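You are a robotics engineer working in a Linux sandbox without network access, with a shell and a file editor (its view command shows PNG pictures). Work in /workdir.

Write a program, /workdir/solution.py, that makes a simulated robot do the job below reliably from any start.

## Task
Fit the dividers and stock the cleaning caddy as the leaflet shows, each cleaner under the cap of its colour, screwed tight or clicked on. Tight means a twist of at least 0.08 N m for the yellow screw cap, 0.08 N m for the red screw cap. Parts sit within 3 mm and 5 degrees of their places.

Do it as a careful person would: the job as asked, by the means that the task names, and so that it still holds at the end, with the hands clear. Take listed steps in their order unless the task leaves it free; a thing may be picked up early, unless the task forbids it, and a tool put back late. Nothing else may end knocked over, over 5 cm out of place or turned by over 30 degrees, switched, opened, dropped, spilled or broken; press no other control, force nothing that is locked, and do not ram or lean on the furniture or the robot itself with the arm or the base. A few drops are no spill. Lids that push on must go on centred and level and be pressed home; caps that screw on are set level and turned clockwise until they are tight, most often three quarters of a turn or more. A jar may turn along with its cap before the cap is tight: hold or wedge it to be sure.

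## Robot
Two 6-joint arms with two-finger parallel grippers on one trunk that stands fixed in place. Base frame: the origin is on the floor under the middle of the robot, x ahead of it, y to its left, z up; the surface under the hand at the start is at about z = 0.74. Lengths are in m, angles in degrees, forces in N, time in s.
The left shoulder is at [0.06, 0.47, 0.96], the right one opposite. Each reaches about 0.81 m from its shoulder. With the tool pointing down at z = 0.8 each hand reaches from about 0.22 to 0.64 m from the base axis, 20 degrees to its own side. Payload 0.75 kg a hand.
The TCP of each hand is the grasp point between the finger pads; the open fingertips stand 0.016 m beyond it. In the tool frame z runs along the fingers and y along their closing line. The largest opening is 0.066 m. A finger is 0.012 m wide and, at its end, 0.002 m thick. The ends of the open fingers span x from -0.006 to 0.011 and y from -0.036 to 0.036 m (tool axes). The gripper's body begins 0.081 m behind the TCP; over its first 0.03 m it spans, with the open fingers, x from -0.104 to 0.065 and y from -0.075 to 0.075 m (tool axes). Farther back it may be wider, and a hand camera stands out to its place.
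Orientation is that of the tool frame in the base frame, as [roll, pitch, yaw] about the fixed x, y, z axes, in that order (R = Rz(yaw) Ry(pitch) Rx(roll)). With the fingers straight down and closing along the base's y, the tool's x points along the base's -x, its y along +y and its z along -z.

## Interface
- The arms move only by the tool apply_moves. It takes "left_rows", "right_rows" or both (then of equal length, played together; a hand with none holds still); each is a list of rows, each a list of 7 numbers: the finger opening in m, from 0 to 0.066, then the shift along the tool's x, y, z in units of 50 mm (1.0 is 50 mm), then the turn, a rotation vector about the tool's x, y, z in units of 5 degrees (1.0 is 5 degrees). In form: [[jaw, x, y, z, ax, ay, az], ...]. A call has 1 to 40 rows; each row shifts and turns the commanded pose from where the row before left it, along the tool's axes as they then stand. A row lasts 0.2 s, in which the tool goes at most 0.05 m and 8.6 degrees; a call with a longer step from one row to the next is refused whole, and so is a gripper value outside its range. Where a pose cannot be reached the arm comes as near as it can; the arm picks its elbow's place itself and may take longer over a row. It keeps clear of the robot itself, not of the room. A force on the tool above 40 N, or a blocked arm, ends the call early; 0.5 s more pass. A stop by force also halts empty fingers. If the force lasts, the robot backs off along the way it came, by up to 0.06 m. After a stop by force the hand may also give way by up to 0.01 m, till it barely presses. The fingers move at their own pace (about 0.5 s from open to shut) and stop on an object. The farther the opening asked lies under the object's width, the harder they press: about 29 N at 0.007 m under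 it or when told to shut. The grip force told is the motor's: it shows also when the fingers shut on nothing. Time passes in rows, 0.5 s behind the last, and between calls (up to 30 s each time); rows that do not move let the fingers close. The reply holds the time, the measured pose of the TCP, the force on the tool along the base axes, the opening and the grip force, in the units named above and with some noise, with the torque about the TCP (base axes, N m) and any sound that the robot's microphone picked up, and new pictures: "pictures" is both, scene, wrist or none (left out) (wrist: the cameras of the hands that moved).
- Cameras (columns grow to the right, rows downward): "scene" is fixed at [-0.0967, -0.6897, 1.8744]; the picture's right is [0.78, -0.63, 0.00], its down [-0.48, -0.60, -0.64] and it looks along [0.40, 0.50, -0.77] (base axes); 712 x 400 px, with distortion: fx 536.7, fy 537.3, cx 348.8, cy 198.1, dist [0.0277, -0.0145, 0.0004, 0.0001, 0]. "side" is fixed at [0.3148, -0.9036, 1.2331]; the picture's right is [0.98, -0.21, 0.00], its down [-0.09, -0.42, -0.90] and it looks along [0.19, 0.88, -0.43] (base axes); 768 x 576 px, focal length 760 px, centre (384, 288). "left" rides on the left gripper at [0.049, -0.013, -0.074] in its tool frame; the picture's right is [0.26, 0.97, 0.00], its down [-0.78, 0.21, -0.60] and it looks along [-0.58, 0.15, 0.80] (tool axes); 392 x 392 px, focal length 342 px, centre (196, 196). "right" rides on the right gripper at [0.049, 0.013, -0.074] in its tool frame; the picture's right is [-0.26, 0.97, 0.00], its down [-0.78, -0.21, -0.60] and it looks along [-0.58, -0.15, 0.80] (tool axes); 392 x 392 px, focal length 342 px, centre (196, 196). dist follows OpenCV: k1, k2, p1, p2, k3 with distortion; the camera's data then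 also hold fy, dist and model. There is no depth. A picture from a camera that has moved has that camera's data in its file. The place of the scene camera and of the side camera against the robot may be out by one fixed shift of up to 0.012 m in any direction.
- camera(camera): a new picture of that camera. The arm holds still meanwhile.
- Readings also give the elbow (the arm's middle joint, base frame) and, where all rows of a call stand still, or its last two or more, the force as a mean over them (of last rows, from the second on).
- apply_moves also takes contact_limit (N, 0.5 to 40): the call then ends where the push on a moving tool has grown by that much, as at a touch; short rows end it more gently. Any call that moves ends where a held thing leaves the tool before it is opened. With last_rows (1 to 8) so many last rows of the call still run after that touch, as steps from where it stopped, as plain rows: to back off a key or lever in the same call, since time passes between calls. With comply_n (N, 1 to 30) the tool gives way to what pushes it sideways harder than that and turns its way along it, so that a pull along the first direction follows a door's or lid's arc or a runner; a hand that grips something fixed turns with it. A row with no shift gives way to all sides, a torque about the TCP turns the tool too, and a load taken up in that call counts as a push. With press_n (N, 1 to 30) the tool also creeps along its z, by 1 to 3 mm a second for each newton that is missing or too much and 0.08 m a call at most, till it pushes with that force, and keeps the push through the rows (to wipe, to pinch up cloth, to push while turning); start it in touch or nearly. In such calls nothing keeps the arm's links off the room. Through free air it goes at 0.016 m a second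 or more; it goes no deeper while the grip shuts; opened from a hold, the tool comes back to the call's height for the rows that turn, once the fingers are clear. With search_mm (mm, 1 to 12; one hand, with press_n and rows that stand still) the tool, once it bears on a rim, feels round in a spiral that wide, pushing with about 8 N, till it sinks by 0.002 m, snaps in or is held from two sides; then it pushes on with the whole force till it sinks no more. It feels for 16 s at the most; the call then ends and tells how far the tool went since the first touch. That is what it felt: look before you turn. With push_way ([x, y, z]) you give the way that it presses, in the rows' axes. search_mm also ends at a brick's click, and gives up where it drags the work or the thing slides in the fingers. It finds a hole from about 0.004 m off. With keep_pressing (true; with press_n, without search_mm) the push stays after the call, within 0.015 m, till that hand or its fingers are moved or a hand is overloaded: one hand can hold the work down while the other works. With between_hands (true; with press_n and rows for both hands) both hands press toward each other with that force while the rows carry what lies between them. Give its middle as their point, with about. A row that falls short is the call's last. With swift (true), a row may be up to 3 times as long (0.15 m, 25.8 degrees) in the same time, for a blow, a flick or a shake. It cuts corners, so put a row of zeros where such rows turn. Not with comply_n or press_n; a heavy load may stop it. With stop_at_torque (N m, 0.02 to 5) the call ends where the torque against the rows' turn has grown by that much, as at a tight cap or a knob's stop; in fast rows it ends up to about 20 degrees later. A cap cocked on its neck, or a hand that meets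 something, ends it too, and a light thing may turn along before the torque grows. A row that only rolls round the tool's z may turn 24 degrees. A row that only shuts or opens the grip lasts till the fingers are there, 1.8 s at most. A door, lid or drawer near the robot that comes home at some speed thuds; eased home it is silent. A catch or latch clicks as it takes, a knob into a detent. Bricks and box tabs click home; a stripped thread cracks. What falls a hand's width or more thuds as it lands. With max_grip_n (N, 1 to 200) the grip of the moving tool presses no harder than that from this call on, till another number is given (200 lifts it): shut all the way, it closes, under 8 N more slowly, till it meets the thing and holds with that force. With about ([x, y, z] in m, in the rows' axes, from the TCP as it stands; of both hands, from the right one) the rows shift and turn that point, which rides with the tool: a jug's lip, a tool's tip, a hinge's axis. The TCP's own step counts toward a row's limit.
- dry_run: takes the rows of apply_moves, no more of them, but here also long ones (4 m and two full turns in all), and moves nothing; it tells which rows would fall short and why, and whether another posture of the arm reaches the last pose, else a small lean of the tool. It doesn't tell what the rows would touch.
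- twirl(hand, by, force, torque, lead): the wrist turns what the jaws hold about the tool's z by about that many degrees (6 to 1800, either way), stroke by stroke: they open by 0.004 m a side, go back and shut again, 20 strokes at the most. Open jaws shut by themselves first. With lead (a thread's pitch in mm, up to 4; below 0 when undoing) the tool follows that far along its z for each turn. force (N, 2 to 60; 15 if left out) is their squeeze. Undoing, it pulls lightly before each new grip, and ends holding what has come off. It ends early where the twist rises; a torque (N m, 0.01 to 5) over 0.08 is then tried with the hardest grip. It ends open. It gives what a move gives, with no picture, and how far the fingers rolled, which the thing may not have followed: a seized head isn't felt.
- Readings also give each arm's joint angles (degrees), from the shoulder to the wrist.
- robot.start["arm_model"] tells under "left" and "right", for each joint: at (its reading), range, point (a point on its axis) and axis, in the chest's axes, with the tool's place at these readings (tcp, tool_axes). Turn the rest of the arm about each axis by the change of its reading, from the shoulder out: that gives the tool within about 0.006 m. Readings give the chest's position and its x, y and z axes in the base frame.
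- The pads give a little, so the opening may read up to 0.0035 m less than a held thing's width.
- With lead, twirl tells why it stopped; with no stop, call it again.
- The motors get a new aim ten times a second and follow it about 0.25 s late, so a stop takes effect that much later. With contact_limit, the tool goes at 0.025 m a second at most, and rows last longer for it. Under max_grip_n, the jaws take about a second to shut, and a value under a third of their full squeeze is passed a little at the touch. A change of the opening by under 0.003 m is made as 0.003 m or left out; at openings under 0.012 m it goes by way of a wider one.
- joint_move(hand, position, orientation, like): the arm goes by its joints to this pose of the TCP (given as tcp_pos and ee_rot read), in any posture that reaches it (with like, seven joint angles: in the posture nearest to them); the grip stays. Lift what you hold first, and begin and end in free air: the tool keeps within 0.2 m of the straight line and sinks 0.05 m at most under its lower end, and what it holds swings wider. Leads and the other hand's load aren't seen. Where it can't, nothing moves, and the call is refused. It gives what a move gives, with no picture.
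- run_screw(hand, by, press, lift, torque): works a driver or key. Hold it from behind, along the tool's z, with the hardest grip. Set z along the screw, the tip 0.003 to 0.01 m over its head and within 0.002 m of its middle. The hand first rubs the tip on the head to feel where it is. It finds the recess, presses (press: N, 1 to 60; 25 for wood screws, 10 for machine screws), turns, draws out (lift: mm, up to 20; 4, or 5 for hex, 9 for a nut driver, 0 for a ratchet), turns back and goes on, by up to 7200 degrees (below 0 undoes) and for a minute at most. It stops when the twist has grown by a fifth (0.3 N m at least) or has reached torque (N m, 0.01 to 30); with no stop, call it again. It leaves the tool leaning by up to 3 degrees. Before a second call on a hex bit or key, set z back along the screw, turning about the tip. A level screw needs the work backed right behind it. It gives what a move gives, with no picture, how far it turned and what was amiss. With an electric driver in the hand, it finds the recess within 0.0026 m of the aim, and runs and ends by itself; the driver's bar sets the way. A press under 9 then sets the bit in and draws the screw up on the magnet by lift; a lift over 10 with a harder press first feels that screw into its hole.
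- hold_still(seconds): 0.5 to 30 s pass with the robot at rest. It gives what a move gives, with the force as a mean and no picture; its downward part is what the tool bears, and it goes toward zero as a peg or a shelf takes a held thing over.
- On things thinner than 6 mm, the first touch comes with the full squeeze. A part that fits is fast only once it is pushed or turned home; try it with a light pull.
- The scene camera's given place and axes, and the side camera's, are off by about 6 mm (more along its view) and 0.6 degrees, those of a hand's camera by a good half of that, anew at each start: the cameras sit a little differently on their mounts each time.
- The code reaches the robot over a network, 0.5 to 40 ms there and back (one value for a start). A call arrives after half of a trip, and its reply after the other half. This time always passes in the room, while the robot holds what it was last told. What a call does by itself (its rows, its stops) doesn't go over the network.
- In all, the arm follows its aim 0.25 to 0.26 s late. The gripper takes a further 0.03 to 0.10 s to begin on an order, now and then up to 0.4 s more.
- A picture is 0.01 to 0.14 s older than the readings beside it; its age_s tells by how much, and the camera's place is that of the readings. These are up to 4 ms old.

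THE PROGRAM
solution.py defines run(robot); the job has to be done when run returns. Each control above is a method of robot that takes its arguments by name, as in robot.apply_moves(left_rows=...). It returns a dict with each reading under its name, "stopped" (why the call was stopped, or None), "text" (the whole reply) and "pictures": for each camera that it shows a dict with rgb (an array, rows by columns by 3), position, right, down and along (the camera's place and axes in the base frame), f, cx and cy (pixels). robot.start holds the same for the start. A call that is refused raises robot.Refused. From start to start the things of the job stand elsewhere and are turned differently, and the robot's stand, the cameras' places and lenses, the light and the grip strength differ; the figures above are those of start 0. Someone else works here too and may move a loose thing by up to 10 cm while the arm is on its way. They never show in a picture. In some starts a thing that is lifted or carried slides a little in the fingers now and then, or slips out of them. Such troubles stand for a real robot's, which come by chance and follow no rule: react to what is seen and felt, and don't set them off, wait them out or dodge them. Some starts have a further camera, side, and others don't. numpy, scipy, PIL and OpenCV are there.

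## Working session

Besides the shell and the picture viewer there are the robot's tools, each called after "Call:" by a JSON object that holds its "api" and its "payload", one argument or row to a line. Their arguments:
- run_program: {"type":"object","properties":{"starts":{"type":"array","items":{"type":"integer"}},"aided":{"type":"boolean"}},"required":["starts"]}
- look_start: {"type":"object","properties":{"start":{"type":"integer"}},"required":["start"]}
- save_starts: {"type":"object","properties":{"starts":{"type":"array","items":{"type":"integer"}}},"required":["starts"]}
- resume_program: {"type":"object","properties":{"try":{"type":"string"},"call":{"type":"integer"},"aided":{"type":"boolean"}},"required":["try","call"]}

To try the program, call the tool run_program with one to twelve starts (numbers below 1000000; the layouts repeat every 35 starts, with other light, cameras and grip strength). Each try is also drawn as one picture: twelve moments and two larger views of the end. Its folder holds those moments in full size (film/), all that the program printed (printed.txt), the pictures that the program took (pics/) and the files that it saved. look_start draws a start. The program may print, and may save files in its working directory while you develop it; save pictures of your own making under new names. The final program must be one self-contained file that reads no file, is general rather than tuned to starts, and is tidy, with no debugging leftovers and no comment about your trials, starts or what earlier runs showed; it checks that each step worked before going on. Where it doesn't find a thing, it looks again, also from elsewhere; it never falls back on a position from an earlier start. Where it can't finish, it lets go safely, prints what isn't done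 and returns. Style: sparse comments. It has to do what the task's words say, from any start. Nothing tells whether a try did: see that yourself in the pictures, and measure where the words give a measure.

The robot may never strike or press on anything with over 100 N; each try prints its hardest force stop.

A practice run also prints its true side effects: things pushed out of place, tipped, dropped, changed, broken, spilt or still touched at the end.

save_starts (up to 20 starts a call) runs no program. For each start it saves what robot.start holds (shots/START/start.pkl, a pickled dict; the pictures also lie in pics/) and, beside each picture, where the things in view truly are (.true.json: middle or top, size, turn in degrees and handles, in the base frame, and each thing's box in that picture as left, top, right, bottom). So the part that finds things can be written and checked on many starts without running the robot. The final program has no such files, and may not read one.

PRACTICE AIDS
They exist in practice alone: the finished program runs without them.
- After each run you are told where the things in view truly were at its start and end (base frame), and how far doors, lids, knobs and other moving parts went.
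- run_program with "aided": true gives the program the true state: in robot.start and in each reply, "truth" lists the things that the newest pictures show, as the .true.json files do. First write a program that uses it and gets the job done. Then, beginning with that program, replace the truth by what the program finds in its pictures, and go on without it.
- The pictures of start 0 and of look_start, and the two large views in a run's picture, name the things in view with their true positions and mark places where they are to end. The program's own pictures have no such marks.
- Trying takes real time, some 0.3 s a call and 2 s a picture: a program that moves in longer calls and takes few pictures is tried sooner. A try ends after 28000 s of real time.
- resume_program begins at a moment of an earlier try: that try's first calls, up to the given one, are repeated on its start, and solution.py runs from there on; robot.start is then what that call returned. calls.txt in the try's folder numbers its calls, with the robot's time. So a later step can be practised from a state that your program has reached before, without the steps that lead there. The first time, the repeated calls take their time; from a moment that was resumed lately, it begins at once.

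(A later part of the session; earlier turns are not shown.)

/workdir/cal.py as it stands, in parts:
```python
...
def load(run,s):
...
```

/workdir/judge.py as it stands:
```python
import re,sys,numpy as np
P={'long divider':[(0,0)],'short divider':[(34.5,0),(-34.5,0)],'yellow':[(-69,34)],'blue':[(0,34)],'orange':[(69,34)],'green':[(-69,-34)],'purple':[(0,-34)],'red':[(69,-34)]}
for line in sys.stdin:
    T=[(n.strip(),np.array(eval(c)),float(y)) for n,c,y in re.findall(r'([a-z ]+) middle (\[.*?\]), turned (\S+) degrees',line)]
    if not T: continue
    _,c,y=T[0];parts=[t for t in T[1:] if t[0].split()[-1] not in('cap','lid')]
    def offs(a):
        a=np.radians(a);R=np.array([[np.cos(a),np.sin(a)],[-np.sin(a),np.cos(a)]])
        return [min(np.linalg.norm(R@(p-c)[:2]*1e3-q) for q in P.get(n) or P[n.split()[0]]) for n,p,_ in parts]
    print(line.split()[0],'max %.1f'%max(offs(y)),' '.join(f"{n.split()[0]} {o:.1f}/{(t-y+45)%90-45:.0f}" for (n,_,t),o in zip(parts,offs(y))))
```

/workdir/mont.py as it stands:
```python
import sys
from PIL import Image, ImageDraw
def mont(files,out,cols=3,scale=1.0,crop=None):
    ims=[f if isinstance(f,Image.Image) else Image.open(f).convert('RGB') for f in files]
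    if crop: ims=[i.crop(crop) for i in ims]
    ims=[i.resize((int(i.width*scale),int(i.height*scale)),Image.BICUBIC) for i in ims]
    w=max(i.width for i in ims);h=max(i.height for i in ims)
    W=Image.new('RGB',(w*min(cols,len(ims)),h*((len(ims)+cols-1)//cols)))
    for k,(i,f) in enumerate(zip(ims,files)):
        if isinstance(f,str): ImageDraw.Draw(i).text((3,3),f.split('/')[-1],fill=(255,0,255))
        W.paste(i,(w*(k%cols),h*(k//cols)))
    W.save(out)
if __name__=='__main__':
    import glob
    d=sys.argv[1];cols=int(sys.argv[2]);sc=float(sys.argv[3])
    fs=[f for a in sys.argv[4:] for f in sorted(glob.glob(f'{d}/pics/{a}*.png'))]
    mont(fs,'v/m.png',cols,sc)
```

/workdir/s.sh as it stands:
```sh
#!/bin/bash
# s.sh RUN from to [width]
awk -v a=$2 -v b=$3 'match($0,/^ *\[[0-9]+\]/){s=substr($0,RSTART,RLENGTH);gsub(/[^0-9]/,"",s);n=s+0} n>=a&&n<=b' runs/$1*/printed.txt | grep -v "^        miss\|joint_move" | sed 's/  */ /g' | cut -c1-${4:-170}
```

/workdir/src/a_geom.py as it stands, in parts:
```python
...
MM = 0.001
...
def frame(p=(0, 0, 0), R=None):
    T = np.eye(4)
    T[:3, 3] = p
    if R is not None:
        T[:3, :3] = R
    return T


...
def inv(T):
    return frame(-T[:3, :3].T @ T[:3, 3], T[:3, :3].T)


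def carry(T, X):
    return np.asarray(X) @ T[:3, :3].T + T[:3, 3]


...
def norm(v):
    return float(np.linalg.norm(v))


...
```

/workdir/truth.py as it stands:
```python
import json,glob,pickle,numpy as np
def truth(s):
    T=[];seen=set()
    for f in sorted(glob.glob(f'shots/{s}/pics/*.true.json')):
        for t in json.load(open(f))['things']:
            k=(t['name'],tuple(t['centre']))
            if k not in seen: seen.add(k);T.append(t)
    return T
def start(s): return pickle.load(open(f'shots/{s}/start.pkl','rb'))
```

Call:
{"api": "run_program", "payload": {
  "starts": [2001,2006,2010,2013,2022,2026,2029,2033]
}}

```text
start 2001: the program ran to its end; ended at 1123 s after 686 calls; force stops 0; side effects: none; picture: runs/035_start2001/film.png
truly, at the start (base frame, m): cleaning caddy middle [0.505, -0.151, 0.771], turned -94.0 degrees; long divider middle [0.668, 0.12, 0.772], turned -90.0 degrees; short divider middle [0.628, 0.12, 0.772], turned -90.0 degrees; short divider middle [0.588, 0.12, 0.772], turned -90.0 degrees; yellow bottle middle [0.48, -0.504, 0.8], turned -89.0 degrees; blue can middle [0.477, -0.344, 0.807], turned -89.0 degrees; orange can middle [0.574, -0.422, 0.807], turned -89.0 degrees; green shaker middle [0.576, -0.502, 0.792], turned -89.0 degrees; purple shaker middle [0.573, -0.342, 0.792], turned -89.0 degrees; red bottle middle [0.478, -0.424, 0.8], turned -89.0 degrees; yellow screw cap middle [0.448, 0.12, 0.753], turned -90.0 degrees; blue spray cap middle [0.526, 0.042, 0.76], turned -90.0 degrees; orange spray cap middle [0.448, 0.198, 0.76], turned -90.0 degrees; green shaker lid middle [0.526, 0.12, 0.751], turned -90.0 degrees; purple shaker lid middle [0.448, 0.042, 0.751], turned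 -90.0 degrees; red screw cap middle [0.526, 0.198, 0.753], turned -90.0 degrees
truly, at the end (base frame, m): cleaning caddy middle [0.3, 0.021, 0.771], turned -93.0 degrees; long divider middle [0.3, 0.021, 0.772], turned -93.0 degrees; short divider middle [0.298, -0.014, 0.772], turned -3.0 degrees; short divider middle [0.302, 0.055, 0.772], turned 177.0 degrees; yellow bottle middle [0.337, 0.089, 0.8], turned -93.0 degrees; blue can middle [0.335, 0.018, 0.807], turned -91.0 degrees; orange can middle [0.332, -0.051, 0.807], turned -91.0 degrees; green shaker middle [0.27, 0.093, 0.792], turned -89.0 degrees; purple shaker middle [0.266, 0.022, 0.792], turned -91.0 degrees; red bottle middle [0.263, -0.046, 0.8], turned -93.0 degrees; yellow screw cap middle [0.337, 0.089, 0.852], turned -66.0 degrees; blue spray cap middle [0.335, 0.018, 0.86], turned -91.0 degrees; orange spray cap middle [0.332, -0.051, 0.86], turned -106.0 degrees; green shaker lid middle [0.27, 0.093, 0.838], turned -91.0 degrees; purple shaker lid middle [0.266, 0.022, 0.838], turned -93.0 degrees; red screw cap middle [0.263, -0.046, 0.852], turned -10.0 degrees
trouble: the short divider 1 does not go down
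the caddy is stocked

start 2006: the program ran to its end; ended at 1277 s after 795 calls; force stops 0; side effects: none; picture: runs/035_start2006/film.png
truly, at the start (base frame, m): cleaning caddy middle [0.55, -0.137, 0.771], turned -14.0 degrees; long divider middle [0.718, 0.17, 0.772], turned -90.0 degrees; short divider middle [0.678, 0.17, 0.772], turned -90.0 degrees; short divider middle [0.638, 0.17, 0.772], turned -90.0 degrees; yellow bottle middle [0.542, -0.455, 0.8], turned -90.0 degrees; blue can middle [0.542, -0.295, 0.807], turned -90.0 degrees; orange can middle [0.638, -0.375, 0.807], turned -90.0 degrees; green shaker middle [0.638, -0.455, 0.792], turned -90.0 degrees; purple shaker middle [0.638, -0.295, 0.792], turned -90.0 degrees; red bottle middle [0.542, -0.375, 0.8], turned -90.0 degrees; yellow screw cap middle [0.498, 0.17, 0.753], turned -90.0 degrees; blue spray cap middle [0.576, 0.092, 0.76], turned -90.0 degrees; orange spray cap middle [0.508, 0.341, 0.756], turned -108.0 degrees; green shaker lid middle [0.576, 0.17, 0.751], turned -90.0 degrees; purple shaker lid middle [0.498, 0.092, 0.751], turned -90.0 degrees; red screw cap middle [0.576, 0.248, 0.753], turned -90.0 degrees
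truly, at the end (base frame, m): cleaning caddy middle [0.303, 0.04, 0.771], turned -90.0 degrees; long divider middle [0.303, 0.04, 0.772], turned -90.0 degrees; short divider middle [0.303, 0.006, 0.772], turned 180.0 degrees; short divider middle [0.303, 0.074, 0.772], turned 180.0 degrees; yellow bottle middle [0.336, 0.109, 0.8], turned -91.0 degrees; blue can middle [0.337, 0.041, 0.807], turned -91.0 degrees; orange can middle [0.337, -0.029, 0.807], turned -91.0 degrees; green shaker middle [0.269, 0.11, 0.792], turned -92.0 degrees; purple shaker middle [0.268, 0.042, 0.792], turned -94.0 degrees; red bottle middle [0.269, -0.029, 0.8], turned -91.0 degrees; yellow screw cap middle [0.336, 0.109, 0.852], turned -92.0 degrees; blue spray cap middle [0.337, 0.041, 0.86], turned -87.0 degrees; orange spray cap middle [0.337, -0.029, 0.86], turned -123.0 degrees; green shaker lid middle [0.269, 0.11, 0.838], turned -83.0 degrees; purple shaker lid middle [0.268, 0.042, 0.838], turned -85.0 degrees; red screw cap middle [0.269, -0.029, 0.852], turned 4.0 degrees
trouble: the yellow bottle does not go down
the caddy is stocked

start 2010: the program ran to its end; ended at 1077 s after 616 calls; force stops 0; side effects: none; picture: runs/035_start2010/film.png
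truly, at the start (base frame, m): cleaning caddy middle [0.454, -0.174, 0.771], turned -19.0 degrees; long divider middle [0.668, 0.12, 0.772], turned -90.0 degrees; short divider middle [0.628, 0.12, 0.772], turned -90.0 degrees; short divider middle [0.588, 0.12, 0.772], turned -90.0 degrees; yellow bottle middle [0.492, -0.505, 0.8], turned -90.0 degrees; blue can middle [0.492, -0.345, 0.807], turned -90.0 degrees; orange can middle [0.588, -0.425, 0.807], turned -90.0 degrees; green shaker middle [0.588, -0.505, 0.792], turned -90.0 degrees; purple shaker middle [0.588, -0.345, 0.792], turned -90.0 degrees; red bottle middle [0.492, -0.425, 0.8], turned -90.0 degrees; yellow screw cap middle [0.457, 0.134, 0.753], turned 105.0 degrees; blue spray cap middle [0.526, 0.042, 0.76], turned -90.0 degrees; orange spray cap middle [0.464, 0.278, 0.756], turned 134.0 degrees; green shaker lid middle [0.526, 0.12, 0.751], turned -90.0 degrees; purple shaker lid middle [0.448, 0.042, 0.751], turned -90.0 degrees; red screw cap middle [0.526, 0.198, 0.753], turned -90.0 degrees
truly, at the end (base frame, m): cleaning caddy middle [0.296, 0.021, 0.771], turned -92.0 degrees; long divider middle [0.296, 0.022, 0.772], turned -92.0 degrees; short divider middle [0.295, -0.013, 0.772], turned 178.0 degrees; short divider middle [0.297, 0.056, 0.772], turned 178.0 degrees; yellow bottle middle [0.331, 0.09, 0.8], turned -91.0 degrees; blue can middle [0.331, 0.02, 0.807], turned -89.0 degrees; orange can middle [0.328, -0.05, 0.807], turned -90.0 degrees; green shaker middle [0.263, 0.093, 0.792], turned -89.0 degrees; purple shaker middle [0.263, 0.024, 0.792], turned -89.0 degrees; red bottle middle [0.26, -0.047, 0.8], turned -93.0 degrees; yellow screw cap middle [0.331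, 0.09, 0.852], turned 111.0 degrees; blue spray cap middle [0.331, 0.02, 0.86], turned -86.0 degrees; orange spray cap middle [0.328, -0.05, 0.86], turned 132.0 degrees; green shaker lid middle [0.263, 0.093, 0.838], turned -87.0 degrees; purple shaker lid middle [0.263, 0.024, 0.838], turned -85.0 degrees; red screw cap middle [0.26, -0.047, 0.852], turned -6.0 degrees
the caddy is stocked

start 2013: the program ran to its end; ended at 1239 s after 733 calls; force stops 0; side effects: none; picture: runs/035_start2013/film.png
truly, at the start (base frame, m): cleaning caddy middle [0.446, -0.108, 0.771], turned 85.0 degrees; long divider middle [0.668, 0.17, 0.772], turned -90.0 degrees; short divider middle [0.628, 0.17, 0.772], turned -90.0 degrees; short divider middle [0.588, 0.17, 0.772], turned -90.0 degrees; yellow bottle middle [0.492, -0.455, 0.8], turned -90.0 degrees; blue can middle [0.492, -0.295, 0.807], turned -90.0 degrees; orange can middle [0.588, -0.375, 0.807], turned -90.0 degrees; green shaker middle [0.588, -0.455, 0.792], turned -90.0 degrees; purple shaker middle [0.588, -0.295, 0.792], turned -90.0 degrees; red bottle middle [0.492, -0.375, 0.8], turned -90.0 degrees; yellow screw cap middle [0.462, 0.159, 0.753], turned -101.0 degrees; blue spray cap middle [0.526, 0.092, 0.76], turned -90.0 degrees; orange spray cap middle [0.397, 0.338, 0.756], turned -41.0 degrees; green shaker lid middle [0.526, 0.17, 0.751], turned -90.0 degrees; purple shaker lid middle [0.448, 0.092, 0.751], turned -90.0 degrees; red screw cap middle [0.526, 0.248, 0.753], turned -90.0 degrees
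truly, at the end (base frame, m): cleaning caddy middle [0.297, 0.038, 0.771], turned -92.0 degrees; long divider middle [0.298, 0.038, 0.772], turned -92.0 degrees; short divider middle [0.296, 0.004, 0.772], turned 178.0 degrees; short divider middle [0.299, 0.072, 0.772], turned 178.0 degrees; yellow bottle middle [0.333, 0.106, 0.8], turned -91.0 degrees; blue can middle [0.33, 0.037, 0.807], turned -91.0 degrees; orange can middle [0.328, -0.032, 0.807], turned -91.0 degrees; green shaker middle [0.265, 0.11, 0.792], turned -92.0 degrees; purple shaker middle [0.264, 0.039, 0.792], turned -91.0 degrees; red bottle middle [0.262, -0.029, 0.8], turned -92.0 degrees; yellow screw cap middle [0.333, 0.106, 0.852], turned -67.0 degrees; blue spray cap middle [0.33, 0.037, 0.86], turned -86.0 degrees; orange spray cap middle [0.328, -0.032, 0.86], turned -56.0 degrees; green shaker lid middle [0.265, 0.11, 0.838], turned -89.0 degrees; purple shaker lid middle [0.264, 0.039, 0.838], turned -92.0 degrees; red screw cap middle [0.262, -0.029, 0.852], turned -11.0 degrees
trouble: the long divider does not go down
trouble: the red bottle is not seen where it should be
the caddy is stocked

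start 2022: the program ran to its end; ended at 1147 s after 666 calls; force stops 0; side effects: none; picture: runs/035_start2022/film.png
truly, at the start (base frame, m): cleaning caddy middle [0.504, -0.113, 0.771], turned 165.0 degrees; long divider middle [0.718, 0.17, 0.772], turned -90.0 degrees; short divider middle [0.678, 0.17, 0.772], turned -90.0 degrees; short divider middle [0.638, 0.17, 0.772], turned -90.0 degrees; yellow bottle middle [0.535, -0.449, 0.8], turned -92.0 degrees; blue can middle [0.539, -0.289, 0.807], turned -92.0 degrees; orange can middle [0.633, -0.371, 0.807], turned -92.0 degrees; green shaker middle [0.631, -0.451, 0.792], turned -92.0 degrees; purple shaker middle [0.635, -0.291, 0.792], turned -92.0 degrees; red bottle middle [0.537, -0.369, 0.8], turned -92.0 degrees; yellow screw cap middle [0.466, 0.334, 0.749], turned -10.0 degrees; blue spray cap middle [0.576, 0.092, 0.76], turned -90.0 degrees; orange spray cap middle [0.498, 0.209, 0.76], turned -173.0 degrees; green shaker lid middle [0.576, 0.17, 0.751], turned -90.0 degrees; purple shaker lid middle [0.498, 0.092, 0.751], turned -90.0 degrees; red screw cap middle [0.576, 0.248, 0.753], turned -90.0 degrees
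truly, at the end (base frame, m): cleaning caddy middle [0.296, 0.037, 0.771], turned -90.0 degrees; long divider middle [0.297, 0.037, 0.772], turned -90.0 degrees; short divider middle [0.296, 0.002, 0.772], turned 180.0 degrees; short divider middle [0.296, 0.071, 0.772], turned 180.0 degrees; yellow bottle middle [0.331, 0.105, 0.8], turned -91.0 degrees; blue can middle [0.33, 0.036, 0.807], turned -95.0 degrees; orange can middle [0.329, -0.032, 0.807], turned -93.0 degrees; green shaker middle [0.262, 0.106, 0.792], turned -90.0 degrees; purple shaker middle [0.261, 0.037, 0.792], turned -92.0 degrees; red bottle middle [0.261, -0.032, 0.8], turned -91.0 degrees; yellow screw cap middle [0.331, 0.105, 0.852], turned -25.0 degrees; blue spray cap middle [0.33, 0.036, 0.86], turned -87.0 degrees; orange spray cap middle [0.329, -0.032, 0.86], turned 172.0 degrees; green shaker lid middle [0.262, 0.106, 0.838], turned -90.0 degrees; purple shaker lid middle [0.261, 0.037, 0.838], turned -88.0 degrees; red screw cap middle [0.261, -0.032, 0.852], turned -10.0 degrees
the caddy is stocked

start 2026: the program ran to its end; ended at 1061 s after 632 calls; force stops 0; side effects: none; picture: runs/035_start2026/film.png
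truly, at the start (base frame, m): cleaning caddy middle [0.448, -0.124, 0.771], turned -172.0 degrees; long divider middle [0.668, 0.17, 0.772], turned -90.0 degrees; short divider middle [0.628, 0.17, 0.772], turned -90.0 degrees; short divider middle [0.588, 0.17, 0.772], turned -90.0 degrees; yellow bottle middle [0.482, -0.45, 0.8], turned -89.0 degrees; blue can middle [0.481, -0.29, 0.807], turned -89.0 degrees; orange can middle [0.577, -0.369, 0.807], turned -89.0 degrees; green shaker middle [0.578, -0.449, 0.792], turned -89.0 degrees; purple shaker middle [0.577, -0.289, 0.792], turned -89.0 degrees; red bottle middle [0.481, -0.37, 0.8], turned -89.0 degrees; yellow screw cap middle [0.429, 0.341, 0.749], turned -66.0 degrees; blue spray cap middle [0.526, 0.092, 0.76], turned -90.0 degrees; orange spray cap middle [0.452, 0.193, 0.76], turned 179.0 degrees; green shaker lid middle [0.526, 0.17, 0.751], turned -90.0 degrees; purple shaker lid middle [0.448, 0.092, 0.751], turned -90.0 degrees; red screw cap middle [0.526, 0.248, 0.753], turned -90.0 degrees
truly, at the end (base frame, m): cleaning caddy middle [0.293, 0.044, 0.771], turned -89.0 degrees; long divider middle [0.293, 0.044, 0.772], turned -89.0 degrees; short divider middle [0.293, 0.01, 0.772], turned -179.0 degrees; short divider middle [0.292, 0.079, 0.772], turned -179.0 degrees; yellow bottle middle [0.325, 0.114, 0.8], turned -90.0 degrees; blue can middle [0.326, 0.045, 0.807], turned -91.0 degrees; orange can middle [0.329, -0.023, 0.807], turned -88.0 degrees; green shaker middle [0.258, 0.114, 0.792], turned -89.0 degrees; purple shaker middle [0.259, 0.044, 0.792], turned -91.0 degrees; red bottle middle [0.259, -0.025, 0.8], turned -89.0 degrees; yellow screw cap middle [0.325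, 0.114, 0.852], turned -79.0 degrees; blue spray cap middle [0.326, 0.045, 0.86], turned -89.0 degrees; orange spray cap middle [0.329, -0.023, 0.86], turned 167.0 degrees; green shaker lid middle [0.258, 0.114, 0.838], turned -90.0 degrees; purple shaker lid middle [0.259, 0.044, 0.838], turned -91.0 degrees; red screw cap middle [0.259, -0.025, 0.852], turned 5.0 degrees
the caddy is stocked

start 2029: the program ran to its end; ended at 1093 s after 662 calls; force stops 0; side effects: none; picture: runs/035_start2029/film.png
truly, at the start (base frame, m): cleaning caddy middle [0.485, -0.114, 0.771], turned -169.0 degrees; long divider middle [0.668, 0.17, 0.772], turned -90.0 degrees; short divider middle [0.628, 0.17, 0.772], turned -90.0 degrees; short divider middle [0.588, 0.17, 0.772], turned -90.0 degrees; yellow bottle middle [0.492, -0.455, 0.8], turned -90.0 degrees; blue can middle [0.492, -0.295, 0.807], turned -90.0 degrees; orange can middle [0.588, -0.375, 0.807], turned -90.0 degrees; green shaker middle [0.588, -0.455, 0.792], turned -90.0 degrees; purple shaker middle [0.588, -0.295, 0.792], turned -90.0 degrees; red bottle middle [0.492, -0.375, 0.8], turned -90.0 degrees; yellow screw cap middle [0.448, 0.17, 0.753], turned -90.0 degrees; blue spray cap middle [0.526, 0.092, 0.76], turned -90.0 degrees; orange spray cap middle [0.447, 0.338, 0.756], turned 36.0 degrees; green shaker lid middle [0.526, 0.17, 0.751], turned -90.0 degrees; purple shaker lid middle [0.448, 0.092, 0.751], turned -90.0 degrees; red screw cap middle [0.526, 0.248, 0.753], turned -90.0 degrees
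truly, at the end (base frame, m): cleaning caddy middle [0.296, 0.031, 0.771], turned -91.0 degrees; long divider middle [0.296, 0.031, 0.772], turned -91.0 degrees; short divider middle [0.295, -0.003, 0.772], turned 179.0 degrees; short divider middle [0.296, 0.065, 0.772], turned 179.0 degrees; yellow bottle middle [0.33, 0.1, 0.8], turned -92.0 degrees; blue can middle [0.332, 0.032, 0.807], turned -90.0 degrees; orange can middle [0.328, -0.037, 0.807], turned -88.0 degrees; green shaker middle [0.263, 0.1, 0.792], turned -92.0 degrees; purple shaker middle [0.261, 0.033, 0.792], turned -89.0 degrees; red bottle middle [0.26, -0.036, 0.8], turned -91.0 degrees; yellow screw cap middle [0.33, 0.1, 0.852], turned -61.0 degrees; blue spray cap middle [0.332, 0.032, 0.86], turned -91.0 degrees; orange spray cap middle [0.328, -0.037, 0.86], turned 9.0 degrees; green shaker lid middle [0.263, 0.1, 0.838], turned -91.0 degrees; purple shaker lid middle [0.261, 0.033, 0.838], turned -90.0 degrees; red screw cap middle [0.26, -0.036, 0.852], turned -11.0 degrees
trouble: the purple shaker has slipped
the purple shaker slipped out
the caddy is stocked

start 2033: the program ran to its end; ended at 1233 s after 785 calls; force stops 0; side effects: none; picture: runs/035_start2033/film.png
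truly, at the start (base frame, m): cleaning caddy middle [0.547, -0.112, 0.771], turned -15.0 degrees; long divider middle [0.668, 0.17, 0.772], turned -90.0 degrees; short divider middle [0.628, 0.17, 0.772], turned -90.0 degrees; short divider middle [0.588, 0.17, 0.772], turned -90.0 degrees; yellow bottle middle [0.492, -0.455, 0.8], turned -90.0 degrees; blue can middle [0.492, -0.295, 0.807], turned -90.0 degrees; orange can middle [0.588, -0.375, 0.807], turned -90.0 degrees; green shaker middle [0.588, -0.455, 0.792], turned -90.0 degrees; purple shaker middle [0.588, -0.295, 0.792], turned -90.0 degrees; red bottle middle [0.492, -0.375, 0.8], turned -90.0 degrees; yellow screw cap middle [0.448, 0.17, 0.753], turned -90.0 degrees; blue spray cap middle [0.526, 0.092, 0.76], turned -90.0 degrees; orange spray cap middle [0.448, 0.248, 0.76], turned -90.0 degrees; green shaker lid middle [0.526, 0.17, 0.751], turned -90.0 degrees; purple shaker lid middle [0.448, 0.092, 0.751], turned -90.0 degrees; red screw cap middle [0.526, 0.248, 0.753], turned -90.0 degrees
truly, at the end (base frame, m): cleaning caddy middle [0.29, 0.042, 0.771], turned -90.0 degrees; long divider middle [0.291, 0.042, 0.772], turned -90.0 degrees; short divider middle [0.29, 0.007, 0.772], turned -180.0 degrees; short divider middle [0.29, 0.076, 0.772], turned -180.0 degrees; yellow bottle middle [0.323, 0.111, 0.8], turned -90.0 degrees; blue can middle [0.325, 0.043, 0.807], turned -89.0 degrees; orange can middle [0.324, -0.026, 0.807], turned -90.0 degrees; green shaker middle [0.256, 0.111, 0.792], turned -91.0 degrees; purple shaker middle [0.256, 0.042, 0.792], turned -90.0 degrees; red bottle middle [0.257, -0.028, 0.8], turned -90.0 degrees; yellow screw cap middle [0.323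, 0.111, 0.852], turned -52.0 degrees; blue spray cap middle [0.325, 0.043, 0.86], turned -92.0 degrees; orange spray cap middle [0.324, -0.026, 0.86], turned -90.0 degrees; green shaker lid middle [0.256, 0.111, 0.838], turned -88.0 degrees; purple shaker lid middle [0.256, 0.042, 0.838], turned -75.0 degrees; red screw cap middle [0.257, -0.028, 0.852], turned 4.0 degrees
trouble: the purple cap does not sit level on the purple shaker
the caddy is stocked
```

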